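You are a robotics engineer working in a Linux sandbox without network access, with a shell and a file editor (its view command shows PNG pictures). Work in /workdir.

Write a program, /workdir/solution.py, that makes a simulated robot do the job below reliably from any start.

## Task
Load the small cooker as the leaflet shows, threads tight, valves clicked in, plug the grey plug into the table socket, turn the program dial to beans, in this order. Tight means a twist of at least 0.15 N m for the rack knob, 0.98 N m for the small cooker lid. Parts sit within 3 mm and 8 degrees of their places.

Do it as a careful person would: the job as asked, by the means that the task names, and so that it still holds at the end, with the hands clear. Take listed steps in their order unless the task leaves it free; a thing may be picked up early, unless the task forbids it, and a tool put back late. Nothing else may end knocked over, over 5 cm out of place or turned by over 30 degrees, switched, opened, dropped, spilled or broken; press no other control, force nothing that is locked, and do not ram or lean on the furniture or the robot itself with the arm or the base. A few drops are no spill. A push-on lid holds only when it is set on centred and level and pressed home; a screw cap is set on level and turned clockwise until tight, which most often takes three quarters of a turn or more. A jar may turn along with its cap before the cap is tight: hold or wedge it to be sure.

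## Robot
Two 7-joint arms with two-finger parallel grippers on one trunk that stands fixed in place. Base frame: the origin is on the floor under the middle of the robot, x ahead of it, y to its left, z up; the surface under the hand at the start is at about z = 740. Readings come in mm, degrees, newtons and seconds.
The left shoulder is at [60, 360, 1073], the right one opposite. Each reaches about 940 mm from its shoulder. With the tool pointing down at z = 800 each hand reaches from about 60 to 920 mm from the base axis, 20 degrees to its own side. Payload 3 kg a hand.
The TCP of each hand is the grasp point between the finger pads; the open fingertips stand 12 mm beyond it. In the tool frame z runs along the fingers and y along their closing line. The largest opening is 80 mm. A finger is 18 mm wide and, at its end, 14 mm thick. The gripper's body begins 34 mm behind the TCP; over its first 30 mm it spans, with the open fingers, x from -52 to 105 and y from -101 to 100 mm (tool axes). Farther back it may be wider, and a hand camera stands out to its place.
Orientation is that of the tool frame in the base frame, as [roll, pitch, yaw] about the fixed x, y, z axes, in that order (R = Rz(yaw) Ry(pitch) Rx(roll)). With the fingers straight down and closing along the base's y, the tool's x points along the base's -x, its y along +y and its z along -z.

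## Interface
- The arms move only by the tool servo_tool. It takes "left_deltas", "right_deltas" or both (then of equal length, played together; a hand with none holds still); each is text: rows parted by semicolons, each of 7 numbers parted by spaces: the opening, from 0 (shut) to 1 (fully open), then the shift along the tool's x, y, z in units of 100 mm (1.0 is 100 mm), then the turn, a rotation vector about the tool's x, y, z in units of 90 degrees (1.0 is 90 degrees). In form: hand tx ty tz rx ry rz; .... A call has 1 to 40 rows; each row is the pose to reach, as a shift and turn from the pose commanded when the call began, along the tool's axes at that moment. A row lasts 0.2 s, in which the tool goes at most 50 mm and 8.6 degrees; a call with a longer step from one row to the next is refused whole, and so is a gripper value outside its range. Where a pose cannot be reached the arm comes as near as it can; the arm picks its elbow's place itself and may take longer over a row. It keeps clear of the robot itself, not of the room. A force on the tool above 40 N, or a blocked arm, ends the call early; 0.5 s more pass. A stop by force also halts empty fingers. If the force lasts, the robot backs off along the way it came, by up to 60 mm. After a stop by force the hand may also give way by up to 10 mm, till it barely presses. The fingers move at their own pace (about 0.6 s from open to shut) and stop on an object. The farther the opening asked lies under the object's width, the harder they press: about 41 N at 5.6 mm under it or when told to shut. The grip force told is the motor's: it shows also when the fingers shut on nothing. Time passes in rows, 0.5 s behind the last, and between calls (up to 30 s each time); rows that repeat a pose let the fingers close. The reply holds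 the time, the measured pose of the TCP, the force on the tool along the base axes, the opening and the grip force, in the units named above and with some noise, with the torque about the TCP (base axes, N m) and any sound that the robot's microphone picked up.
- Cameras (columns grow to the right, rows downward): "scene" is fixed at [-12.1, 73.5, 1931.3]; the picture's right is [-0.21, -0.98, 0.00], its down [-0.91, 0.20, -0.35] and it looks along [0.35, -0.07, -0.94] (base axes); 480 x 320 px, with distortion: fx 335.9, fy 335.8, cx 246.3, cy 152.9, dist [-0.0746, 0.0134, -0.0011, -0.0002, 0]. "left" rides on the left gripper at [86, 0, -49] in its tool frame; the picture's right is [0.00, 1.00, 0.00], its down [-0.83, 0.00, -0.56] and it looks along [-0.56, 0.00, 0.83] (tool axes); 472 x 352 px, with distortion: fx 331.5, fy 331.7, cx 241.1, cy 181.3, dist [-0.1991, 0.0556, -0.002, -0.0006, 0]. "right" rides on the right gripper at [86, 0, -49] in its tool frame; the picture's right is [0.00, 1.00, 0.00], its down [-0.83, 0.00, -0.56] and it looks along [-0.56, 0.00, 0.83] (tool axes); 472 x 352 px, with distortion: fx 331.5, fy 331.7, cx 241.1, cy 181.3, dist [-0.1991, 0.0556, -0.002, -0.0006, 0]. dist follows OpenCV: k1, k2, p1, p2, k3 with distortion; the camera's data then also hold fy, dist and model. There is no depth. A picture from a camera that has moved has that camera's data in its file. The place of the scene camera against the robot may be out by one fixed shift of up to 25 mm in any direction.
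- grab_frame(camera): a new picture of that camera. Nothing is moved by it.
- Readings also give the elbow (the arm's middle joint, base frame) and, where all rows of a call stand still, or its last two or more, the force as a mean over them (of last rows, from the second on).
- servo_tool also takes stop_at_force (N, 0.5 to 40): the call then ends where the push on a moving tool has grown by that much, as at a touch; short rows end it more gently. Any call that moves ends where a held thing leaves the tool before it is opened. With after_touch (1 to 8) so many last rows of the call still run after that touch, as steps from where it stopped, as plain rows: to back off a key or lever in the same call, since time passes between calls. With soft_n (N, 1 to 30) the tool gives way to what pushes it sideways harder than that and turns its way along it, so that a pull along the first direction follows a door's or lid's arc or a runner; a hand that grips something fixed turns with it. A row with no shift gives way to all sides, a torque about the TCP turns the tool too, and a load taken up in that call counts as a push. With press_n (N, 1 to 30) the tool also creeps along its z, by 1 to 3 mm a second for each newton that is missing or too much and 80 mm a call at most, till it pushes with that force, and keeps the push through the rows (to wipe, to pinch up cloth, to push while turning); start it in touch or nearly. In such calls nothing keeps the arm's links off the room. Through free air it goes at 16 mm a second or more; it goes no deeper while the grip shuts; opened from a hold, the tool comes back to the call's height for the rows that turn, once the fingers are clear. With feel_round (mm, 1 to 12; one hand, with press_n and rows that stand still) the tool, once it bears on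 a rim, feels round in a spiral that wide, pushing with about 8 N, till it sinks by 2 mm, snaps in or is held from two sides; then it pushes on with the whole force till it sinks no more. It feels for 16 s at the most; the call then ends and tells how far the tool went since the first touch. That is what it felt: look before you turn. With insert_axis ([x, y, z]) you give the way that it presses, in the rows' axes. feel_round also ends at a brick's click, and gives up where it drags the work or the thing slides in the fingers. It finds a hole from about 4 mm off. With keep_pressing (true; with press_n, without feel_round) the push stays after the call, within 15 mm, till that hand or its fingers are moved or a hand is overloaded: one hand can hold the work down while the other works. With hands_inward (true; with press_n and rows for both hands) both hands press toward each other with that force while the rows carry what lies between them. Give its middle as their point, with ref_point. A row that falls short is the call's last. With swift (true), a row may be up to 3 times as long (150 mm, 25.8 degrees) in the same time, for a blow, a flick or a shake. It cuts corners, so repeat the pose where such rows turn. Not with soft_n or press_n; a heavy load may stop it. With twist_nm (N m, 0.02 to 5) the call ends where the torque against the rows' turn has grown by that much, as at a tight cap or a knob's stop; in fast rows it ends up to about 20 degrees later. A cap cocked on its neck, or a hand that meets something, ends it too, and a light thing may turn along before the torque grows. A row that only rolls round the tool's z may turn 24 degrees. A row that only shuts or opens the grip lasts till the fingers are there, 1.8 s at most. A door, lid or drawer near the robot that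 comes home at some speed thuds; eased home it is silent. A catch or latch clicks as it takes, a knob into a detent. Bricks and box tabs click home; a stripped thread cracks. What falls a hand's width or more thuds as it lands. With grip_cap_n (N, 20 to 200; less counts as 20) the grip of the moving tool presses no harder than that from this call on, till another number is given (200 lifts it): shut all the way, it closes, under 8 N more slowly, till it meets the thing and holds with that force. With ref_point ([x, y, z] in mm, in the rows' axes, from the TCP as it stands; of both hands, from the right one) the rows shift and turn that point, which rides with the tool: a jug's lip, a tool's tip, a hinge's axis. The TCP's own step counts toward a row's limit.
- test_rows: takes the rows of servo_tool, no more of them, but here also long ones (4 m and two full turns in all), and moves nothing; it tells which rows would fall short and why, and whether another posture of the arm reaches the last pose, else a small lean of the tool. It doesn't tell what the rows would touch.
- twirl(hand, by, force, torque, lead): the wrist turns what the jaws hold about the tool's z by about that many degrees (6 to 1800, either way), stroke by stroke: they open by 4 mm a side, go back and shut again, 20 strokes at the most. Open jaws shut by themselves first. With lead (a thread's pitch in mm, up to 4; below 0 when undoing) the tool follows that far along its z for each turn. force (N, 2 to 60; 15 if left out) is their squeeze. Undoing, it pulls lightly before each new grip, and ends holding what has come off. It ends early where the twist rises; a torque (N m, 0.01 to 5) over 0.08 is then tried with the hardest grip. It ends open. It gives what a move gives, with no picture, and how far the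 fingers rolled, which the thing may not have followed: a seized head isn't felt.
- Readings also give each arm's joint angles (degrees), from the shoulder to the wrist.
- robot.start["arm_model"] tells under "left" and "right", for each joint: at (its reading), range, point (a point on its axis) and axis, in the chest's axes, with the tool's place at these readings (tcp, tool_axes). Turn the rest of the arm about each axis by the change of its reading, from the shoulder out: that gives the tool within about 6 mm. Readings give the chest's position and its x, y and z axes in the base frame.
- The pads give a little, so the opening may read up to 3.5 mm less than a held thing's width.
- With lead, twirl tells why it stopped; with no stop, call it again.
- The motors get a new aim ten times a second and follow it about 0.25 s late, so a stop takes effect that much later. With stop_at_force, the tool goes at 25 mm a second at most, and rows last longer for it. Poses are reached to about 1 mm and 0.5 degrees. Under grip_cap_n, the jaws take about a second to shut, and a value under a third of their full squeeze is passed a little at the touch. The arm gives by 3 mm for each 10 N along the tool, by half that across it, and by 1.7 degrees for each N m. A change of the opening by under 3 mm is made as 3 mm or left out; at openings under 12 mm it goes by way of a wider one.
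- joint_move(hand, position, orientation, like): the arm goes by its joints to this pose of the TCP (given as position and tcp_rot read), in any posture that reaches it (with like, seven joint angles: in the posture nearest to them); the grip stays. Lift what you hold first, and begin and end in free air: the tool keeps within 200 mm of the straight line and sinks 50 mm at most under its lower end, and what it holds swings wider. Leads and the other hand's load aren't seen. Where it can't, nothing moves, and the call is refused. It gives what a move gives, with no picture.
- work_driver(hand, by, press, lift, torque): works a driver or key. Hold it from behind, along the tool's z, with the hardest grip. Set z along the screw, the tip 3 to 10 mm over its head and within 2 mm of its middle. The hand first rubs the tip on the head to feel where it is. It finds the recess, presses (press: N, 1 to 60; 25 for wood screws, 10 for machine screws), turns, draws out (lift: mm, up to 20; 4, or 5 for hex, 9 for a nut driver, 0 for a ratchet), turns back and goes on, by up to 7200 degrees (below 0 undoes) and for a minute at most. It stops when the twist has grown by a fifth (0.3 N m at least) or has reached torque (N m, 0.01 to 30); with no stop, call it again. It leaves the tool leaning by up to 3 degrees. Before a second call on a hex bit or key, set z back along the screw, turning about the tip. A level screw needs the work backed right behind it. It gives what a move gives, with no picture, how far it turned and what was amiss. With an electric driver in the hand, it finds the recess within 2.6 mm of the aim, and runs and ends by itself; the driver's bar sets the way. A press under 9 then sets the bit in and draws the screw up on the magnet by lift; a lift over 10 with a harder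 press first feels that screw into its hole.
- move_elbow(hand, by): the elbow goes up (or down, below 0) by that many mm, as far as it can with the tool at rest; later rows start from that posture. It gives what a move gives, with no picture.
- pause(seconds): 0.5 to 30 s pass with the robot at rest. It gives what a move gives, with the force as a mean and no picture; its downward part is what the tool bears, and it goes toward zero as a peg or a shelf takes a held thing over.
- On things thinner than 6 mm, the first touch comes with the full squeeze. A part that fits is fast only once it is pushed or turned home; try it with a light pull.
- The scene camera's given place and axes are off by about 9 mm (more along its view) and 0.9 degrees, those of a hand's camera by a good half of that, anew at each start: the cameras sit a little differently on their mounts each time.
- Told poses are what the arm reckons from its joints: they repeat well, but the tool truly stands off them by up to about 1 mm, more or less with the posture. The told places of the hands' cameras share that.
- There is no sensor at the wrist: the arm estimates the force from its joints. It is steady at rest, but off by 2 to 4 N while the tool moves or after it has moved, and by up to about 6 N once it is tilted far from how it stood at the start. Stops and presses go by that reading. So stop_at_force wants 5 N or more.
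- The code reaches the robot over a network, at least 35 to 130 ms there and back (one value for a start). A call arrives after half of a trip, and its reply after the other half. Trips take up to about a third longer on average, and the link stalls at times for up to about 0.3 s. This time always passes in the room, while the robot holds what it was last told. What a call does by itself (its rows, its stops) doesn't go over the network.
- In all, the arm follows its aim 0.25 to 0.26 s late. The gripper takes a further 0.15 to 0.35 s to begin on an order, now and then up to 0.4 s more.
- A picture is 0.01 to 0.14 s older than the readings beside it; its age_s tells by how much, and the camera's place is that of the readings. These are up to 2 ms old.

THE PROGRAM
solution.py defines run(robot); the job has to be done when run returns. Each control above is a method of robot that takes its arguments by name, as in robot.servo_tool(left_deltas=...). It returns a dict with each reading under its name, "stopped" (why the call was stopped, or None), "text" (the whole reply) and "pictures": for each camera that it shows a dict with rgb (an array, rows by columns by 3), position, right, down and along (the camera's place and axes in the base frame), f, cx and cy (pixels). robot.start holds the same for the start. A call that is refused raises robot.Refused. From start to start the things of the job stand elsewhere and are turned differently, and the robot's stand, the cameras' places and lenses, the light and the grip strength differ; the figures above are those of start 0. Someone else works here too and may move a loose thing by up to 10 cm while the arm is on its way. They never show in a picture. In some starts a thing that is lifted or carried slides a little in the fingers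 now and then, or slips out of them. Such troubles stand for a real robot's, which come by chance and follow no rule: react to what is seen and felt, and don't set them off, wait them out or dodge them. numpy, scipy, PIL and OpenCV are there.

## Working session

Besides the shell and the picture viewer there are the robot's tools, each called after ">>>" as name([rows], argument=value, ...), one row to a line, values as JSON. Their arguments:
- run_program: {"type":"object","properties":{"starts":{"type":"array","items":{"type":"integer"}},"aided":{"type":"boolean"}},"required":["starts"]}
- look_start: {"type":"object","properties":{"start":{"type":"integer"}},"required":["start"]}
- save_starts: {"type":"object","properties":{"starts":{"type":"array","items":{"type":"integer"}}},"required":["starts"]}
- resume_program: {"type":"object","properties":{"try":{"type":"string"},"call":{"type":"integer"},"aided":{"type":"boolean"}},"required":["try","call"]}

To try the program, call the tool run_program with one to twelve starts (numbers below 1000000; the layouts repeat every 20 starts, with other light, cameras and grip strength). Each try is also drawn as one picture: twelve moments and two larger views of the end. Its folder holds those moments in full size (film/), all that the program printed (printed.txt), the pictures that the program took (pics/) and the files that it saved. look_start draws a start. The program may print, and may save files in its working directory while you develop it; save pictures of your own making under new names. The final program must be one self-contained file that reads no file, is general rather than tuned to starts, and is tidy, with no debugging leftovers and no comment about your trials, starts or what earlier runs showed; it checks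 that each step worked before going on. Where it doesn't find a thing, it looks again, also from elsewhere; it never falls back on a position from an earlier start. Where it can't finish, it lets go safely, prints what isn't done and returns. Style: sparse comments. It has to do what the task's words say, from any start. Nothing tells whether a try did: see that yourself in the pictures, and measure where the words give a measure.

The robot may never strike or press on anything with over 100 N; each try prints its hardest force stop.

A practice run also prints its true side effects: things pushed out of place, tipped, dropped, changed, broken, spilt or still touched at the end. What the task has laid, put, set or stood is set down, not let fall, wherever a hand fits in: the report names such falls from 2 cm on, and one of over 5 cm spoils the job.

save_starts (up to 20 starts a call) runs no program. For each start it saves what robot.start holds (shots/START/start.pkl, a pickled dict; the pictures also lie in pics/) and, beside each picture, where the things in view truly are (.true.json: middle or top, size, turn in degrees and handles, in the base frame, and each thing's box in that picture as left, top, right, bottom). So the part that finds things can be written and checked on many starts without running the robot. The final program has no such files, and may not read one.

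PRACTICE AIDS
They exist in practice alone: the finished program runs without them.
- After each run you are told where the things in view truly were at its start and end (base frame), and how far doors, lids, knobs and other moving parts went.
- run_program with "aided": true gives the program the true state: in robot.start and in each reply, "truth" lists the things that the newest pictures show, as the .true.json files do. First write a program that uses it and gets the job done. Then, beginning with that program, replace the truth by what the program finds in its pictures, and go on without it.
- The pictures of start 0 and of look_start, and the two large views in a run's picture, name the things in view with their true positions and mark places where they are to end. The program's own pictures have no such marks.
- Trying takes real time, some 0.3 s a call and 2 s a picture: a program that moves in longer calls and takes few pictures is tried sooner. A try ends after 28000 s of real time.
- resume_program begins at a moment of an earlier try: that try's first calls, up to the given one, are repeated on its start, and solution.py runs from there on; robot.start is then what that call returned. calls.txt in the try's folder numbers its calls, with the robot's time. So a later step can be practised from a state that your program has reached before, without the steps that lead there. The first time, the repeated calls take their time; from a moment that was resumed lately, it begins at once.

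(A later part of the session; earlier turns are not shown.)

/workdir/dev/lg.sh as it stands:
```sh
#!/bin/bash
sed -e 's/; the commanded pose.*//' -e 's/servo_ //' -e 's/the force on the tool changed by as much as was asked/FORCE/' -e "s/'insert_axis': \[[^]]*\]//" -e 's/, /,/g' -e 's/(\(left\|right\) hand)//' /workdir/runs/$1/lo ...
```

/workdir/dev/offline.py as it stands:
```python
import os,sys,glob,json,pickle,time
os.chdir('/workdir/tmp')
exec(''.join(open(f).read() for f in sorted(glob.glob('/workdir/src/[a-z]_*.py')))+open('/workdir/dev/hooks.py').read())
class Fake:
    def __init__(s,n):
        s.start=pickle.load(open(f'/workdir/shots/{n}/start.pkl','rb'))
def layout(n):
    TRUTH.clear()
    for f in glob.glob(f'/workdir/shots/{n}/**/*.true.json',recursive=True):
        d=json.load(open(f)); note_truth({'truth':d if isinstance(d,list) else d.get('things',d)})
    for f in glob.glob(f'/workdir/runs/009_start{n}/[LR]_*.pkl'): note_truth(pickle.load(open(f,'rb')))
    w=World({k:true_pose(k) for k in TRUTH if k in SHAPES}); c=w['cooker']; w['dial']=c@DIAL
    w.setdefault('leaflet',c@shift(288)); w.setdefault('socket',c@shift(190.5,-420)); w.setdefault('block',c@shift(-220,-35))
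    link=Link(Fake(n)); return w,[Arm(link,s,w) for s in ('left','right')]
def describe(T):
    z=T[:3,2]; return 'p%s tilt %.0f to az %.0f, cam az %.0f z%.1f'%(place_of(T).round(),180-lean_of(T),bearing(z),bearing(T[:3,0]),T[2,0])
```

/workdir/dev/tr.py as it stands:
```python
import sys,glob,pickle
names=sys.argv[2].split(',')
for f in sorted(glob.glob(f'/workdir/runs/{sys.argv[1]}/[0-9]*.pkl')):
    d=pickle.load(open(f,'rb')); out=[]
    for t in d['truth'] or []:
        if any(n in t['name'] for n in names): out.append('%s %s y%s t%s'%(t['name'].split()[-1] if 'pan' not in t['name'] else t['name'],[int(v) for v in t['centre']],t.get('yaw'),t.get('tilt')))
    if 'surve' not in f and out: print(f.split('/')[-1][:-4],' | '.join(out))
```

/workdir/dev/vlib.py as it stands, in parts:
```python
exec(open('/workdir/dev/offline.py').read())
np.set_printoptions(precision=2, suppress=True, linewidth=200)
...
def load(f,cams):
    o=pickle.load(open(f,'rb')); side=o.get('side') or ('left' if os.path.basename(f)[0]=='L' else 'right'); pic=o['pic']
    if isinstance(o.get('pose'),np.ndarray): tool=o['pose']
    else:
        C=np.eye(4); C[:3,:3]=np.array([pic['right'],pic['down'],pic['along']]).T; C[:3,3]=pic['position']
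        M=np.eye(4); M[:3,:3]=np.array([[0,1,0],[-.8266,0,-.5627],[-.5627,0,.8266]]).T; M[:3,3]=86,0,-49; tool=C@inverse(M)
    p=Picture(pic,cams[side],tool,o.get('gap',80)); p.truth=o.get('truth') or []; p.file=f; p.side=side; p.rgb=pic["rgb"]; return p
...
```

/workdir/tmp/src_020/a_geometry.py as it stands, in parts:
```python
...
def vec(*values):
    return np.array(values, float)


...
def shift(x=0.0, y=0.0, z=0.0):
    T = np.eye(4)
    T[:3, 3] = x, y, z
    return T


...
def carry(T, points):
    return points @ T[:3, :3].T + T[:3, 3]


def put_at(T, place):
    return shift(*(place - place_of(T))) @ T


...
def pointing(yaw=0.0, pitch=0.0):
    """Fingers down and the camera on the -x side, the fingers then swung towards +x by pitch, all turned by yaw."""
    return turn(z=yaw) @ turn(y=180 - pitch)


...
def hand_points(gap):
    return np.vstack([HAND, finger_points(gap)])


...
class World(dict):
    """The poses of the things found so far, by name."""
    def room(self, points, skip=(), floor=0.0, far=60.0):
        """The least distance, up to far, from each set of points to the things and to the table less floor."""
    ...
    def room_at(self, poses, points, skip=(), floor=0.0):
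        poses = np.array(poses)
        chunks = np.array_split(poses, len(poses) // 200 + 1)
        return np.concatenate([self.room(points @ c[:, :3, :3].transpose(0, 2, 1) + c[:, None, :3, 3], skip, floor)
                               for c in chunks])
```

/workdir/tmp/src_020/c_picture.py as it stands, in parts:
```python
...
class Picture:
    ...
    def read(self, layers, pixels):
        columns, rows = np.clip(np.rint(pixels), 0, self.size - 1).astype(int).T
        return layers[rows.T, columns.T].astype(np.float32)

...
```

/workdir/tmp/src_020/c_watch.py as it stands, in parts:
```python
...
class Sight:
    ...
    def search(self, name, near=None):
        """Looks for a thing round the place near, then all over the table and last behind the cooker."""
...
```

```bash
cd /workdir && dev/lg.sh 020_start60 250 | awk '/STEP float/,/STEP drip/' | head -40; dev/lg.sh 020_start70 200 | awk '/STEP float/,/STEP drip/' | grep -v "^#" | head -70
```

```text
STEP float valve real 1172 cpu 92
PLAN float valve left 5.2 [427.6 234.5 755.1] [519.  300.  755.1] 20
#276 t678 r  p[399.9,-600.7,1147.6] r[179.6,0.0,145.1] F[-0.9,-1.4,-0.9] M[0.22,-0.07,-0.15] gap 38.8 q[10,-34,-38,133,-20,76,17] 
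#277 t679 r  p[400.1,-599.4,1150.4] r[-179.7,-0.2,144.6] F[-0.6,-2.9,-0.8] M[0.3,-0.13,-0.16] gap 38.8 q[10,-33,-37,132,-20,77,18] 
#279 t684 l  p[444.7,250.2,821.3] r[-179.8,-20.1,-137.5] F[0.2,0.5,1.3] M[0.05,-0.16,0.41] gap 31.6 q[-9,12,20,147,21,35,35] 
   look 280_float l
   REFIT float valve True rate 0.72 share 1.00 moved [-0.3 -0.1  0. ] at [436.9 243.2 746.5] err [-2.3  1.4 -0.5] yaw -139.6/-134 tilt 90.0/91
#281 t685 l  p[435.8,242.1,784.8] r[179.7,-20.0,-139.6] F[-1.5,-0.8,1.1] M[0.28,-0.26,0.37] gap 31.6 q[-10,18,22,147,18,29,36] 
#282 t688 l {'stop_at_force': 9} p[427.3,234.9,755.3] r[179.8,-20.0,-139.6] F[-1.1,0.0,1.9] M[0.23,-0.25,0.42] gap 31.6 q[-9,24,22,147,18,24,36] 
#283 t690 l {'grip_cap_n': 200} p[427.2,235.0,755.3] r[-179.8,-19.6,-139.7] F[-1.1,0.1,1.5] M[0.14,-0.27,0.3] gap 12.4 q[-9,23,22,148,18,24,36] 
#284 t692 l  p[427.1,235.0,815.1] r[-179.8,-19.7,-139.7] F[-0.8,-0.5,0.4] M[0.04,-0.13,0.29] gap 12.4 q[-10,12,24,150,21,33,36] 
#286 t695 l  p[518.7,300.0,789.8] r[-179.9,-20.3,-179.8] F[-0.7,-0.9,0.6] M[0.38,-0.14,0.11] gap 12.4 q[-11,26,17,129,-8,46,12] 
#287 t698 l {'stop_at_force': 7} p[519.5,300.9,755.1] r[-179.8,-19.9,179.7] F[-1.8,-0.8,6.7] M[0.15,-0.09,0.4] gap 12.4 q[-11,32,17,128,-10,42,13] 
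#288 t699 l  p[519.8,301.0,755.1] r[-179.8,-19.9,179.7] F[-1.1,-0.7,4.0] M[0.14,-0.11,0.4] gap 12.4 q[-11,32,17,128,-10,42,13] 
#289 t700 l  p[519.7,301.0,755.1] r[-179.8,-19.9,179.7] F[-0.6,-0.5,0.9] M[0.11,-0.16,0.38] gap 26.4 q[-11,32,17,128,-10,42,13] 
#290 t702 l  p[543.1,300.1,821.1] r[-179.8,-19.8,179.8] F[-1.7,-0.8,1.5] M[0.29,-0.18,0.05] gap 26.4 q[-12,25,19,125,-7,52,11] 
   look 291_float l
   REFIT float valve True rate 0.81 share 1.00 moved [ 0.6 -0.4  0. ] at [532.3 299.6 746.2] err [-0.7  1.8 -0.7] yaw 179.4/-93 tilt 89.6/91
PLAN float valve left 12.9 [510.3 299.9 755.7] [554.1  69.8 997.7] 25
#293 t709 l  p[480.9,300.2,818.8] r[-179.9,-24.6,-0.4] F[0.5,1.8,1.4] M[0.01,0.23,0.19] gap 32.4 q[-20,16,19,143,-130,5,-55] 
   look 294_float l
   REFIT float valve True rate 0.81 share 1.00 moved [-0.9 -0.6  0. ] at [531.3 299.1 746.2] err [-1.7  1.  -0.7] yaw -179.4/-93 tilt 89.6/91
#295 t710 l  p[496.3,299.0,785.4] r[-179.9,-24.5,0.5] F[-0.1,0.5,1.9] M[0.05,0.17,0.16] gap 32.4 q[-21,24,20,139,-133,9,-52] 
#296 t713 l {'stop_at_force': 9} p[509.4,298.9,755.3] r[-179.9,-24.5,0.5] F[-0.3,2.1,2.2] M[0.05,-0.05,0.34] gap 32.4 q[-21,30,20,135,-135,12,-51] 
#297 t715 l {'grip_cap_n': 200} p[509.4,298.9,755.3] r[-179.9,-24.5,0.5] F[-0.3,2.1,2.2] M[0.05,-0.05,0.35] gap 12.6 q[-21,30,20,135,-135,12,-51] 
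#298 t717 l  p[509.4,298.9,815.4] r[-179.9,-24.5,0.5] F[0.1,2.2,-0.8] M[-0.16,-0.06,-0.02] gap 12.6 q[-16,19,14,139,-123,4,-61] 
#300 t722 l  p[553.9,69.7,1035.6] r[179.8,64.9,13.5] F[-3.5,-1.6,1.4] M[-0.07,-0.46,0.26] gap 12.6 q[14,44,5,67,33,124,-142] 
#301 t723 l  p[553.3,70.0,1010.7] r[179.9,65.3,13.5] F[-2.5,-0.4,2.6] M[0.15,-0.47,0.35] gap 12.6 q[14,45,5,69,32,122,-144] the left wrist leant on something,up to 11 N | stops so far: 1 | stopped in row 2 : the arm was blocked (hand on something out
FAILURE the left hand did not get there (stopped in row 2 : the arm was blocked (hand on something outside)
#302 t724 l  p[553.4,70.1,1010.4] r[179.9,65.2,13.5] F[-2.5,-0.3,2.6] M[0.15,-0.44,0.34] gap 12.6 q[14,45,5,69,32,122,-144] stops so far: 1
#304 t729 l  p[508.8,299.2,815.1] r[-180.0,-24.3,0.5] F[0.8,1.5,1.3] M[-0.1,0.16,0.16] gap 12.6 q[-21,20,18,140,-121,5,-64] stops so far: 1
#305 t734 l {'stop_at_force': 7} p[509.2,298.7,755.0] r[-180.0,-24.4,0.5] F[0.1,2.4,5.5] M[-0.2,0.12,0.39] gap 12.6 q[-24,31,23,135,-134,13,-54] stops so far: 1
#306 t734 l  p[509.2,298.6,755.0] r[-180.0,-24.3,0.5] F[0.2,2.3,1.9] M[-0.2,0.11,0.38] gap 12.6 q[-24,31,23,135,-134,13,-54] stops so far: 1
#307 t736 l  p[509.1,298.6,755.0] r[-180.0,-24.3,0.5] F[0.3,2.2,1.8] M[-0.17,0.11,0.39] gap 26.6 q[-24,31,23,135,-134,13,-54] stops so far: 1
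#308 t737 l  p[480.5,297.6,818.7] r[-180.0,-24.3,0.5] F[0.9,0.8,1.1] M[-0.11,-0.04,0.18] gap 26.6 q[-23,16,22,144,-127,6,-58] stops so far: 1
   look 309_float l
   REFIT float valve True rate 0.81 share 1.00 moved [-0.6 -0.   0. ] at [530.8 299.1 746.2] err [-2.2  0.9 -0.7] yaw -179.1/-91 tilt 89.6/91
#311 t745 l  p[397.7,598.9,1151.1] r[179.9,0.2,-145.0] F[0.8,-0.1,0.9] M[0.03,-0.06,0.24] gap 26.6 q[-41,-26,5,134,2,73,-2] stops so far: 1
#312 t746 l  p[400.0,600.4,1149.7] r[179.9,0.1,-145.0] F[0.3,0.8,1.6] M[-0.13,-0.17,0.34] gap 26.6 q[-41,-26,5,133,2,72,-2] stops so far: 1
#314 t751 r  p[522.6,-99.3,1132.9] r[-179.8,-3.9,-86.8] F[-0.8,-2.4,-1.8] M[0.2,-0.02,-0.1] gap 80.0 q[53,-4,-22,114,-5,72,-60] stops so far: 1
STEP float valve real 946 cpu 76
PLAN float valve left 11.1 [499.  139.2 755.8] [649.7 -24.7 997.6] 35
   look 217_float l
   REFIT float valve True rate 0.78 share 1.00 moved [-0.1  0.6  0. ] at [521.  140.5 746.5] err [-1.   0.9 -0.5] yaw -177.3/-178 tilt 90.0/91
   look 233_float l
   REFIT float valve True rate 0.65 share 0.67 moved [ -6.3 -10.5   0.8] at [638.7 -43.2 972.4] err [-6.3 -8.2 -3.6] yaw -96.5/52 tilt 0.0/7
   look 236_float l
   look 239_float l
   REFIT float valve False rate 0.01 share 0.67 moved [0. 0. 0.] at [644.9 -32.7 971.6] err [-0.1  2.3 -4.4] yaw -90.7/52 tilt 0.0/7
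SEARCH float valve [644.9 -32.7 983.4]
   look 244_float r
   look 247_float r
   LOCATE float valve 0.00 
   look 250_float r
   look 253_float r
   look 256_float r
   look 259_float r
   LOCATE float valve 0.00 
   look 265_float l
   look 268_float l
   look 271_float l
   look 274_float l
   LOCATE float valve 0.00 
   look 279_float r
   look 282_float r
   LOCATE float valve 0.00 
   look 287_float l
   look 290_float l
   LOCATE float valve 0.00 
   look 295_float r
   look 298_float r
   LOCATE float valve 0.00 
   look 303_float l
   look 306_float l
   LOCATE float valve 0.00 
   look 312_float r
   look 316_float r
   LOCATE float valve 0.00 
FAILURE the float valve was not found
   look 324_float l
   REFIT float valve True rate 0.45 share 0.67 moved [ 0.4 -0.2  0.7] at [645.4 -32.9 972.4] err [-0.6  1.1  1.4] yaw -90.8/52 tilt 0.0/1
STEP drip cup real 1120 cpu 84
```

```bash
cd /workdir && grep -h "^PLAN" runs/01[4-9]*/log.txt runs/020*/log.txt | sed -e 's/ \(left\|right\) .*\] / /' | sort | uniq -c | sort -k2,3 -k1nr; dev/lg.sh 020_start72 250 | grep -B6 -m1 "hardest at 40"
```

```text
     45 PLAN bean pan 0
     24 PLAN drip cup 30
     24 PLAN drip cup 40
     12 PLAN drip cup 45
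      9 PLAN drip cup 0
      3 PLAN drip cup 25
     22 PLAN float valve 35
     12 PLAN float valve 25
      9 PLAN float valve 20
      5 PLAN float valve 0
      5 PLAN float valve 28
      1 PLAN float valve 36
      1 PLAN float valve 37
      1 PLAN float valve 50
      1 PLAN float valve 55
     48 PLAN knob 0
      4 PLAN knob 15
      2 PLAN knob 28
      2 PLAN knob 45
      1 PLAN knob 55
     43 PLAN lid 0
      4 PLAN lid 20
     32 PLAN plug 35
      1 PLAN plug 2
      1 PLAN plug 21
     47 PLAN pot 0
     47 PLAN rack 0
     42 PLAN rice pan 0
      9 PLAN rice pan 28
     35 PLAN spoon 28
      9 PLAN spoon 35
      4 PLAN spoon 20
      2 PLAN spoon 0
     33 PLAN steam valve 0
     11 PLAN steam valve 15
      9 PLAN steam valve 55
      2 PLAN steam valve 1
      2 PLAN steam valve 28
      2 PLAN steam valve 30
      2 PLAN steam valve 45
--
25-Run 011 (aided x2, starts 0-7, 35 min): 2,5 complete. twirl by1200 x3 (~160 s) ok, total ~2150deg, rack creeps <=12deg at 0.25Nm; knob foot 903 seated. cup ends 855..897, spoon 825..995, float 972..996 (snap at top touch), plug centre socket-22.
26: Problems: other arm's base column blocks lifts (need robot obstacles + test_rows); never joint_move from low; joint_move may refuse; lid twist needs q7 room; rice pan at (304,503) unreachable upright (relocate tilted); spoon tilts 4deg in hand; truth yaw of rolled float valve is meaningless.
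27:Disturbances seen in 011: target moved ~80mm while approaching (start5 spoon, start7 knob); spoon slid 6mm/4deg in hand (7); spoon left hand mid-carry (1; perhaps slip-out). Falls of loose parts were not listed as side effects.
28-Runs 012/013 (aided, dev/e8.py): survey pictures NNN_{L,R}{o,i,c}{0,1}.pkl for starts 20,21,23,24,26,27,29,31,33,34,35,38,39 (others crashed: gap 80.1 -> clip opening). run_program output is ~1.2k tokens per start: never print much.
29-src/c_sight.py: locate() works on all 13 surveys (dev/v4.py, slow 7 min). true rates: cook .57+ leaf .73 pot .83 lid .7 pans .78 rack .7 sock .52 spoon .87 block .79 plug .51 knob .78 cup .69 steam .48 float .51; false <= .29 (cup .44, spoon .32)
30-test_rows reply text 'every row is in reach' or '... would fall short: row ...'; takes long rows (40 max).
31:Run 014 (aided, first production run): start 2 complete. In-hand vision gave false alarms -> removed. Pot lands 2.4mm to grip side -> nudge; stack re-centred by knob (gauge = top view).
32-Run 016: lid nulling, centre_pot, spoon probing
STEP knob real 609 cpu 82
PLAN knob left 24.2 [443.   44.9 757. ] [638.7  27.2 920. ] 0
#188 t342 l  p[443.0,45.2,826.4] r[-180.0,-0.1,136.0] F[1.1,1.6,2.2] M[-0.14,0.22,-0.03] gap 49.6 q[6,21,31,137,-24,27,12] 
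   look 189_knob l
   REFIT knob True rate 0.84 share 1.00 moved [0.9 0.1 0. ] at [443.8  45.1 740. ] err [-0.2  0.1  0. ] yaw -28.5/20 tilt 0.0/0
#190 t343 l  p[443.8,44.5,789.1] r[-180.0,0.0,136.0] F[0.9,0.9,2.4] M[0.13,0.08,0.1] gap 49.6 q[10,27,25,135,-30,23,17] 
#191 t344 l {'stop_at_force': 9} p[443.5,44.6,785.4] r[179.8,0.2,136.1] F[0.3,1.6,1.3] M[-0.12,0.02,0.1] gap 49.6 q[11,27,24,135,-30,22,18] stops so far: 1,the hardest at 40 N | stopped in row 3 : the force on the tool passed its limit at 40 N (the r
```

```bash
cd /workdir && grep -A14 "^#191 " runs/020_start72/log.txt | cut -c1-520 | head -24; python dev/tr.py 020_start72 "knob,cup,steam" | head -14; grep -l "hardest at" runs/01[5-9]*/log.txt runs/02*/log.txt
```

```text
#191 t344 servo_ l {'stop_at_force': 9} p[443.5, 44.6, 785.4] r[179.8, 0.2, 136.1] F[0.3, 1.6, 1.3] M[-0.12, 0.02, 0.1] gap 49.6 q[11, 27, 24, 135, -30, 22, 18] stops so far: 1, the hardest at 40 N | stopped in row 3 (left hand): the force on the tool passed its limit at 40 N (the readings are from after the stop); the commanded pose is now the measured one
#192 t345 servo_ l  p[443.5, 44.6, 785.5] r[179.8, 0.2, 136.1] F[0.3, 1.6, 1.3] M[-0.13, 0.02, 0.1] gap 49.6 q[11, 27, 25, 135, -30, 22, 18] stops so far: 1, the hardest at 40 N
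#193 t346 servo_ l  p[444.2, 45.0, 826.9] r[-179.9, -0.1, 136.0] F[1.1, 2.0, 1.1] M[-0.08, 0.14, -0.19] gap 49.6 q[6, 21, 30, 137, -24, 27, 12] stops so far: 1, the hardest at 40 N
#195 t349 servo_ l  p[433.3, 50.8, 1074.1] r[-180.0, -24.0, 149.8] F[-0.7, 1.4, 0.7] M[-0.22, 0.12, -0.14] gap 79.6 q[1, 5, 38, 110, 1, 89, 10] stops so far: 1, the hardest at 40 N
   look 196_knob l
#198 t352 servo_ l  p[442.9, 186.8, 1040.5] r[-179.8, 1.0, 90.3] F[1.3, 0.4, 0.8] M[0.01, 0.24, -0.15] gap 79.6 q[3, -21, 20, 145, 10, 56, -73] stops so far: 1, the hardest at 40 N
   look 199_knob l
   REFIT knob True rate 0.83 share 1.00 moved [-0.5 -0.1  0. ] at [443.3  45.  740. ] err [-0.7 -0.   0. ] yaw -28.9/20 tilt 0.0/0
   REFIT float valve True rate 0.66 share 1.00 moved [0.  0.5 0. ] at [430.  181.5 746.5] err [-0.2 -0.3 -0.5] yaw -133.1/-132 tilt 90.0/91
   REFIT drip cup True rate 0.74 share 1.00 moved [-0. -1.  0.] at [473.5 -62.7 740. ] err [ 0.5 -0.7  0. ] yaw 74.2/-105 tilt 0.0/0
TAKE FAILED
PLAN knob right 25.9 [443.3  45.  757. ] [638.7  27.2 920. ] 0
#201 t357 servo_ l  p[400.3, 600.5, 1150.4] r[-179.9, 0.0, -145.1] F[1.2, 0.1, -0.3] M[0.02, 0.06, -0.22] gap 79.6 q[-42, -26, 5, 133, 3, 73, -3] stops so far: 1, the hardest at 40 N
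#203 t359 servo_ r  p[400.0, -599.5, 1189.7] r[-179.8, -0.1, 144.9] F[-0.3, -0.7, 1.1] M[0.12, -0.22, 0.12] gap 50.0 q[-23, -26, -10, 128, -5, 79, 4] stops so far: 1, the hardest at 40 N
#204 t362 joint_ r  p[443.1, 45.4, 1190.1] r[-179.8, 0.1, 136.4] F[1.1, -0.6, 0.0] M[-0.07, 0.05, 0.02] gap 50.0 q[61, -1, -14, 102, 0, 79, 90] stops so far: 1, the hardest at 40 N
054_pot cup [473, -62, 761] y-105.0 t0 | knob [444, 45, 751] y20.0 t0 | valve [576, 249, 752] y-168.0 t0
075_pot cup [473, -62, 761] y-105.0 t0 | knob [444, 45, 751] y20.0 t0 | valve [576, 249, 752] y-168.0 t0
081_pot cup [473, -62, 761] y-105.0 t0 | knob [444, 45, 751] y20.0 t0 | valve [576, 249, 752] y-168.0 t0
087_pot cup [473, -62, 761] y-105.0 t0 | knob [444, 45, 751] y20.0 t0 | valve [576, 249, 752] y-168.0 t0
090_pot cup [473, -62, 761] y-105.0 t0 | knob [444, 45, 751] y20.0 t0 | valve [576, 249, 752] y-168.0 t0
093_pot cup [473, -62, 761] y-105.0 t0 | knob [444, 45, 751] y20.0 t0 | valve [576, 249, 752] y-168.0 t0
096_pot cup [473, -62, 761] y-105.0 t0 | knob [444, 45, 751] y20.0 t0 | valve [576, 249, 752] y-168.0 t0
111_pot cup [473, -62, 761] y-105.0 t0 | knob [444, 45, 751] y20.0 t0 | valve [576, 249, 752] y-168.0 t0
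119_pot cup [473, -62, 761] y-105.0 t0 | knob [444, 45, 751] y20.0 t0 | valve [576, 249, 752] y-168.0 t0
122_rack cup [473, -62, 761] y-105.0 t0 | knob [444, 45, 751] y20.0 t0 | valve [576, 249, 752] y-168.0 t0
130_rack cup [473, -62, 761] y-105.0 t0 | knob [444, 45, 751] y20.0 t0 | valve [576, 249, 752] y-168.0 t0
133_rack cup [473, -62, 761] y-105.0 t0 | knob [444, 45, 751] y20.0 t0 | valve [576, 249, 752] y-168.0 t0
136_rack cup [473, -62, 761] y-105.0 t0 | knob [444, 45, 751] y20.0 t0 | valve [576, 249, 752] y-168.0 t0
150_rack cup [473, -62, 761] y-105.0 t0 | knob [444, 45, 751] y20.0 t0 | valve [576, 249, 752] y-168.0 t0
runs/015_start40/log.txt
runs/015_start49/log.txt
runs/015_start51/log.txt
runs/016_start52/log.txt
runs/016_start54/log.txt
runs/016_start57/log.txt
runs/017_start61/log.txt
runs/020_start72/log.txt
```

```bash
cd /workdir && dev/lg.sh 020_start72 250 | awk '/#204 /,/twirl/' | cut -c1-220 | head -14; for r in 015_start40 015_start49 015_start51 016_start52 016_start54 016_start57 017_start61; do echo == $r; dev/lg.sh $r 300 | awk '/^STEP|^PLAN/{s=$0} /hardest at/{print s; print p; print; exit} {p=$0}' | cut -c1-260; done; python - <<'E'
exec(open('/workdir/dev/offline.py').read())
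o=pickle.load(open('/workdir/runs/020_start72/189_knob.pkl','rb')); w=World(o['world'])
T=shift(443.5,44.6,783)@pointing(136-180)
print(o['pose'].round(2)); T=put_at(o['pose'],vec(443.5,44.6,783))
for z in (783,757):
  T=put_at(T,vec(443.5,44.6,z))
  for n in w:
    r=World({n:w[n]}).room_at([T],hand_points(50),floor=100)[0]
    if r<30:
        P=carry(T,hand_points(50)); d=[World({n:w[n]}).room(p[None,None],floor=100)[0] for p in P]; print(z,n,r,hand_points(50)[np.argmin(d)],P[np.argmin(d)])
E
```

```text
#204 t362 joint_ r  p[443.1,45.4,1190.1] r[-179.8,0.1,136.4] F[1.1,-0.6,0.0] M[-0.07,0.05,0.02] gap 50.0 q[61,-1,-14,102,0,79,90] stops so far: 1,the hardest at 40 N
#206 t365 r  p[443.5,45.8,827.2] r[179.8,-0.3,135.9] F[1.0,-0.5,0.6] M[0.0,-0.26,-0.07] gap 50.0 q[62,26,-15,125,13,30,81] stops so far: 1,the hardest at 40 N
   look 207_knob r
   REFIT knob True rate 0.83 share 1.00 moved [-0.3  0.9  0. ] at [443.1  45.9 740. ] err [-0.9  0.9  0. ] yaw -28.7/20 tilt 0.0/0
#208 t367 r  p[443.5,45.4,788.1] r[179.9,0.2,135.9] F[0.4,-0.4,1.1] M[-0.06,-0.08,-0.03] gap 50.0 q[61,31,-13,124,15,26,80] stops so far: 1,the hardest at 40 N
#209 t370 r {'stop_at_force': 9} p[443.2,46.8,757.6] r[-179.7,0.0,135.9] F[0.4,-1.1,0.3] M[0.15,-0.12,0.08] gap 50.0 q[60,35,-11,122,16,24,79] stops so far: 1,the hardest at 40 N
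#210 t371 r {'grip_cap_n': 200} p[443.2,46.8,757.7] r[-179.7,0.0,135.9] F[0.4,-1.2,0.2] M[0.17,-0.12,0.08] gap 28.9 q[60,35,-11,122,16,24,79] stops so far: 1,the hardest at 40 N
#211 t374 r  p[434.4,51.6,819.7] r[-179.7,0.0,136.0] F[0.4,-1.0,-0.1] M[-0.02,-0.09,-0.01] gap 29.2 q[63,26,-14,125,13,30,83] stops so far: 1,the hardest at 40 N
#213 t377 r  p[637.8,26.7,964.2] r[179.9,0.1,135.2] F[0.7,-0.2,0.3] M[-0.07,-0.12,0.09] gap 28.9 q[51,33,-21,89,13,60,71] stops so far: 1,the hardest at 40 N
#214 t378 r  p[638.0,28.1,939.1] r[179.9,0.1,135.2] F[1.2,-0.6,-1.1] M[0.16,0.04,-0.06] gap 28.9 q[51,35,-21,90,14,57,71] stops so far: 1,the hardest at 40 N
#215 t380 r {'stop_at_force': 6} p[638.5,28.2,926.6] r[179.9,0.1,135.2] F[0.7,0.1,1.2] M[0.15,-0.01,0.08] gap 28.9 q[50,36,-20,90,14,56,70] stops so far: 1,the hardest at 40 N | stopped in row 6 : FORCE
#216 t408 twirl r {'by': 360,'force': 20,'torque': 0.25,'lead': 1} p[639.2,27.4,925.9] r[179.7,0.3,134.5] F[0.4,-0.7,0.6] M[-0.04,-0.15,-0.17] gap 45.2 q[42,35,-10,91,7,55,76] stops so far: 1,the hardest at 40 N | finger
== 015_start40
PLAN lid left 9.8 [ 334.6 -295.3  824.5] [ 480.7   19.7 1010.5] 0
#202 t534 l  p[478.1,21.4,1008.5] r[179.9,-0.4,123.3] F[-14.1,7.3,9.4] M[-0.2,0.21,-0.03] gap 17.7 q[11,3,28,125,-2,53,-16] 
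#204 t535 l  p[477.0,21.7,1012.0] r[-180.0,-0.9,123.1] F[-1.3,-4.0,-10.8] M[0.03,-0.23,0.05] gap 17.7 q[11,3,28,125,-2,54,-16] stops so far: 1,the hardest at 44 N | stopped in row 3 : the force on the tool passed its limit at 44 N (the readings are from after 
== 015_start49
PLAN lid left 5.3 [511.2 322.6 824.1] [ 482.2  -80.3 1010.5] 0
#266 t632 l  p[479.1,-80.8,1007.9] r[179.6,-0.1,123.5] F[-16.1,5.7,12.5] M[0.16,-0.11,0.1] gap 17.7 q[-11,29,65,108,-31,62,10] 
#268 t633 l  p[478.7,-80.6,1009.3] r[179.6,-0.2,123.3] F[-9.2,-6.9,-8.5] M[0.25,-0.3,0.16] gap 17.7 q[-12,29,65,109,-30,62,10] stops so far: 1,the hardest at 40 N | stopped in row 2 : the force on the tool passed its limit at 40 N (the readings are from after 
== 015_start51
PLAN knob left 4.2 [551.1 360.1 756.5] [540.7 -21.  920. ] 0
#166 t283 l {'stop_at_force': 6} p[540.3,-20.8,925.7] r[180.0,-0.1,104.7] F[-0.4,-1.0,-0.6] M[-0.08,-0.18,0.11] gap 28.2 q[24,22,15,112,-8,47,-32] stopped in row 7 : FORCE
#167 t290 twirl l {'by': 1200,'force': 20,'torque': 0.25,'lead': 1} p[540.4,-23.3,925.1] r[-179.9,-0.1,-85.1] F[0.2,0.4,-0.9] M[0.01,0.06,0.24] gap 44.5 q[-5,30,47,111,-28,51,-208] stops so far: 1,the hardest at 40 N | stopped: the force on the tool passed its
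== 016_start52
PLAN spoon right 34.7 [ 459.4 -478.9  756. ] [571.6 153.5 929.6] 28
#377 t797 r {'stop_at_force': 7} p[461.1,-478.2,755.8] r[-179.8,28.0,173.9] F[0.1,-1.4,2.7] M[-0.05,0.35,0.14] gap 17.4 q[-121,-49,123,148,135,39,-106] 
#378 t798 r  p[460.7,-478.1,754.7] r[-179.9,27.9,173.7] F[1.4,-2.0,0.1] M[0.05,0.45,0.16] gap 31.2 q[-121,-49,123,148,135,39,-106] stops so far: 1,the hardest at 40 N | stopped in row 1 : the force on the tool passed its limit at 40 N (the readings are from af
== 016_start54
PLAN pot left 8.5 [621.4 262.3 867. ] [536.8   4.2 939. ] 0
#57 t108 l {'stop_at_force': 10} p[537.3,4.3,937.2] r[179.9,0.0,150.0] F[-0.5,-2.1,-2.1] M[0.54,-0.31,0.16] gap 2.9 q[14,19,24,116,-11,47,14] stopped in row 32 : FORCE
#58 t110 l  p[536.6,3.3,938.1] r[179.4,0.1,150.1] F[-2.3,0.1,-0.2] M[0.04,-0.21,0.02] gap 29.4 q[14,19,24,116,-11,47,15] stops so far: 1,the hardest at 40 N | stopped in row 1 : the force on the tool passed its limit at 40 N (the readings are from after the st
== 016_start57
PLAN pot left 8.3 [716.6 324.1 867. ] [630.6  49.1 939. ] 0
#56 t104 l {'stop_at_force': 10} p[630.8,48.3,937.6] r[-179.9,-0.1,105.5] F[-4.2,-4.0,-4.7] M[0.52,-0.56,-0.16] gap 2.8 q[18,26,12,103,-7,52,-42] stopped in row 32 : FORCE
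#57 t105 l  p[629.1,47.6,937.5] r[-179.9,-0.2,105.5] F[-2.9,-2.3,0.4] M[0.37,-0.27,-0.19] gap 21.8 q[18,26,12,103,-7,52,-41] stops so far: 1,the hardest at 40 N | stopped in row 1 : the force on the tool passed its limit at 40 N (the readings are from after th
== 017_start61
PLAN float valve left 12.0 [509.  239.8 755.2] [603.8  22.5 998. ] 35
#245 t603 l  p[490.5,239.4,780.9] r[179.9,-35.1,0.9] F[-1.3,-1.9,1.5] M[0.09,-0.24,0.29] gap 32.4 q[-2,22,14,141,-146,21,-25] 
#246 t606 l {'stop_at_force': 9} p[508.4,239.1,756.3] r[179.9,-35.1,0.9] F[-1.6,-0.3,0.9] M[-0.14,-0.37,0.19] gap 32.4 q[-2,28,14,137,-148,22,-25] stops so far: 1,the hardest at 40 N | stopped in row 8 : the force on the tool passed its limit at 40 N (the read
[[ -0.7   0.7  -0.  443. ]
 [  0.7   0.7   0.   45.2]
 [  0.   -0.   -1.  826.4]
 [  0.    0.    0.    1. ]]
783 cooker 2.2888783390804335 [ -31.    82.6 -100. ] [523.3  82.4 882.9]
783 dial 6.763880147559444 [-52.   15.  -58.7] [491.4  19.2 841.6]
783 block 15.036823615451073 [ -9. -39.  12.] [422.9  10.3 771. ]
783 knob 13.453747806299095 [  3. -25.  12.] [424.   28.7 771. ]
783 pot 29.939361408057405 [ -30.   90. -145.] [527.8  88.3 927.9]
757 cooker 2.2888783390804335 [ -31.    82.6 -100. ] [523.3  82.4 856.9]
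757 dial 6.734599553179894 [-52.  15. -82.] [491.4  19.2 838.9]
757 block 1.2475211294653974 [ -9.  -39.    5.3] [422.9  10.3 751.7]
757 knob 9.993197209421922 [  3.  -25.   -1.3] [424.   28.7 758.3]
```

```bash
cd /workdir && for s in 57 59 60 66 68 70 71 72; do grep "'press_n': 26" runs/020_start$s/log.txt | python -c "
import sys,re
o=[]
for l in sys.stdin:
    r=eval(re.search(r' r(\[.*?\])',l).group(1)); M=eval(re.search(r' M(\[.*?\])',l).group(1)); o.append((r[2],M[2]))
print(' '.join('%.0f:%.2f'%((o[0][0]-a)%360+9,m) for a,m in o))"; done; dev/lg.sh 020_start66 200 | awk '/STEP lid/,/STEP steam/' | head -36
```

```text
9:-0.15 20:0.38 32:0.71 39:0.47 43:0.57 48:0.78 52:0.93 55:1.08 58:1.28 60:1.42
9:-0.01 20:0.45 32:0.83 38:1.09 43:1.10 48:1.21 52:1.68
9:0.57 20:0.73 31:1.24 38:1.15 43:1.25 48:1.43
9:0.13 20:0.41 32:0.86 38:0.89 43:1.05 48:1.27 52:1.46
9:0.31 21:0.55 32:0.80 39:0.93 43:1.05 48:1.21 52:1.22 55:1.28 58:1.59
9:0.40 20:0.51 32:0.98 38:1.02 44:1.15 48:1.28 52:1.27 55:1.56
9:0.12 21:0.52 32:0.78 39:0.89 44:0.93 48:1.11 52:1.19 55:1.14 58:1.58
9:-0.02 20:0.49 32:0.83 39:0.83 43:1.02 48:1.33 52:1.15 55:1.26 58:1.39 60:1.70
STEP lid real 876 cpu 74
PLAN lid right 11.5 [ 403.2 -344.8  824.5] [ 530.3  -30.4 1010.5] 0
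#171 t484 r  p[403.7,-344.7,944.2] r[179.9,0.1,90.2] F[-0.7,0.1,0.1] M[-0.07,-0.02,0.17] gap 55.0 q[17,-25,-17,164,-11,40,100] 
   look 172_lid r
   REFIT lid True rate 0.84 share 0.87 moved [-0.4 -0.4  0. ] at [ 391.  -345.1  740. ] err [-0.  -0.1  0. ] yaw 90.0/91 tilt 0.0/0
#173 t486 r  p[403.5,-345.4,856.5] r[179.9,0.1,90.2] F[-1.6,-2.2,1.0] M[0.19,-0.18,0.06] gap 55.0 q[20,-7,-19,166,-7,20,97] 
#174 t489 r {'stop_at_force': 9} p[402.7,-344.8,824.4] r[180.0,0.1,89.7] F[-0.6,-0.1,1.0] M[0.06,-0.04,0.24] gap 55.0 q[21,1,-18,166,1,13,92] 
#175 t491 r {'grip_cap_n': 200} p[402.7,-344.8,824.4] r[-180.0,0.1,90.0] F[0.4,0.1,0.5] M[0.04,-0.21,0.29] gap 17.5 q[21,1,-18,166,1,13,92] 
#176 t493 r  p[402.0,-345.9,884.8] r[-179.9,-0.1,89.7] F[-1.5,0.3,-8.1] M[0.05,-0.15,0.0] gap 17.5 q[20,-14,-21,166,-10,27,100] 
#178 t501 r  p[530.9,-30.3,1057.3] r[-179.9,0.0,-54.2] F[-0.4,0.0,-5.8] M[-0.07,-0.01,0.11] gap 17.5 q[62,6,-27,114,3,61,-93] 
#179 t502 r  p[530.2,-30.2,1032.2] r[-180.0,0.0,-53.8] F[-0.3,0.9,-6.5] M[-0.09,-0.12,0.03] gap 17.5 q[67,8,-34,116,5,57,-95] 
#180 t505 r {'stop_at_force': 14} p[530.0,-30.7,1010.8] r[-179.8,0.0,-53.8] F[-0.9,0.3,-6.1] M[0.14,-0.41,0.09] gap 17.5 q[67,9,-33,118,6,54,-96] stopped in row 11 : FORCE
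#181 t507 r {'press_n': 26} p[529.0,-29.0,1010.3] r[-179.7,0.3,-62.4] F[-7.4,-6.8,19.3] M[0.04,0.07,0.13] gap 17.5 q[67,10,-33,118,7,54,-87] 
#182 t509 r {'press_n': 26} p[528.2,-26.8,1010.0] r[-179.6,0.2,-73.7] F[-7.1,-5.3,19.0] M[-0.02,-0.3,0.41] gap 17.5 q[68,10,-33,118,7,54,-76] 
#183 t511 r {'press_n': 26} p[527.8,-24.7,1009.9] r[-179.6,0.3,-84.9] F[-3.3,-5.0,18.6] M[0.06,-0.15,0.86] gap 17.5 q[68,10,-34,118,7,54,-64] 
#184 t513 r {'press_n': 26} p[527.7,-23.4,1009.7] r[-179.2,0.5,-91.8] F[1.0,-3.5,17.5] M[0.16,-0.01,0.89] gap 18.0 q[69,10,-34,118,7,53,-57] 
#185 t514 r {'press_n': 26} p[527.9,-23.1,1009.0] r[-179.5,0.4,-96.6] F[-4.2,-5.8,19.5] M[0.07,-0.23,1.05] gap 19.4 q[69,10,-34,118,7,54,-52] 
#186 t516 r {'press_n': 26} p[527.8,-22.6,1008.5] r[-179.1,0.5,-101.3] F[-0.7,-5.5,18.4] M[0.12,-0.12,1.27] gap 21.1 q[69,10,-34,118,7,53,-48] 
#187 t517 r {'press_n': 26} p[527.9,-22.3,1008.0] r[-179.4,0.2,-105.0] F[-2.0,-5.2,18.5] M[0.04,-0.2,1.46] gap 22.6 q[69,10,-35,118,7,54,-44] 
#188 t519 r  p[525.9,-22.7,994.5] r[-180.0,-0.1,-107.5] F[-0.6,-1.2,0.8] M[0.1,-0.04,0.06] gap 52.6 q[69,11,-34,118,8,53,-42] 
#189 t521 r  p[525.7,-22.6,1114.4] r[-180.0,-0.1,-107.5] F[-1.1,-0.7,0.4] M[0.09,-0.14,-0.04] gap 52.6 q[69,4,-34,108,2,69,-38] 
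   look 190_lid r
   REFIT lid True rate 0.76 share 0.88 moved [-0.3 -0.  -0.3] at [539.5 -23.4 925.7] err [-0.5  0.6 -0.3] yaw -90.6/-90 tilt 0.0/0
#192 t523 r  p[572.7,-113.8,1140.9] r[180.0,-14.2,-87.3] F[-0.1,0.0,-0.2] M[0.09,0.0,0.13] gap 79.7 q[63,6,-35,101,-9,80,-62] 
   look 193_lid r
#195 t528 r  p[402.2,-599.8,1149.7] r[179.9,0.1,145.3] F[-0.8,-1.2,0.3] M[0.19,-0.11,0.17] gap 79.7 q[22,-39,-45,132,-27,79,24] 
#196 t529 r  p[399.9,-600.6,1149.7] r[179.9,0.1,144.8] F[0.6,-0.2,0.1] M[0.13,-0.03,0.15] gap 79.7 q[22,-39,-45,132,-27,79,24] 
#198 t533 l  p[453.2,75.8,1129.4] r[-179.9,-4.3,143.1] F[0.0,0.3,0.8] M[0.02,0.05,0.07] gap 79.7 q[86,-16,-46,121,-11,75,8] 
   look 199_lid l
   REFIT cooker True rate 0.70 share 0.54 moved [ 0.  -0.2  0. ] at [539.9 -23.6 740. ] err [-0.1  0.4  0. ] yaw 0.4/0 tilt 0.0/0
   REFIT lid True rate 0.74 share 0.98 moved [0.2 0.1 0. ] at [539.7 -23.4 925.7] err [-0.3  0.6 -0.3] yaw -90.7/-90 tilt 0.0/0
STEP steam valve real 933 cpu 76
```

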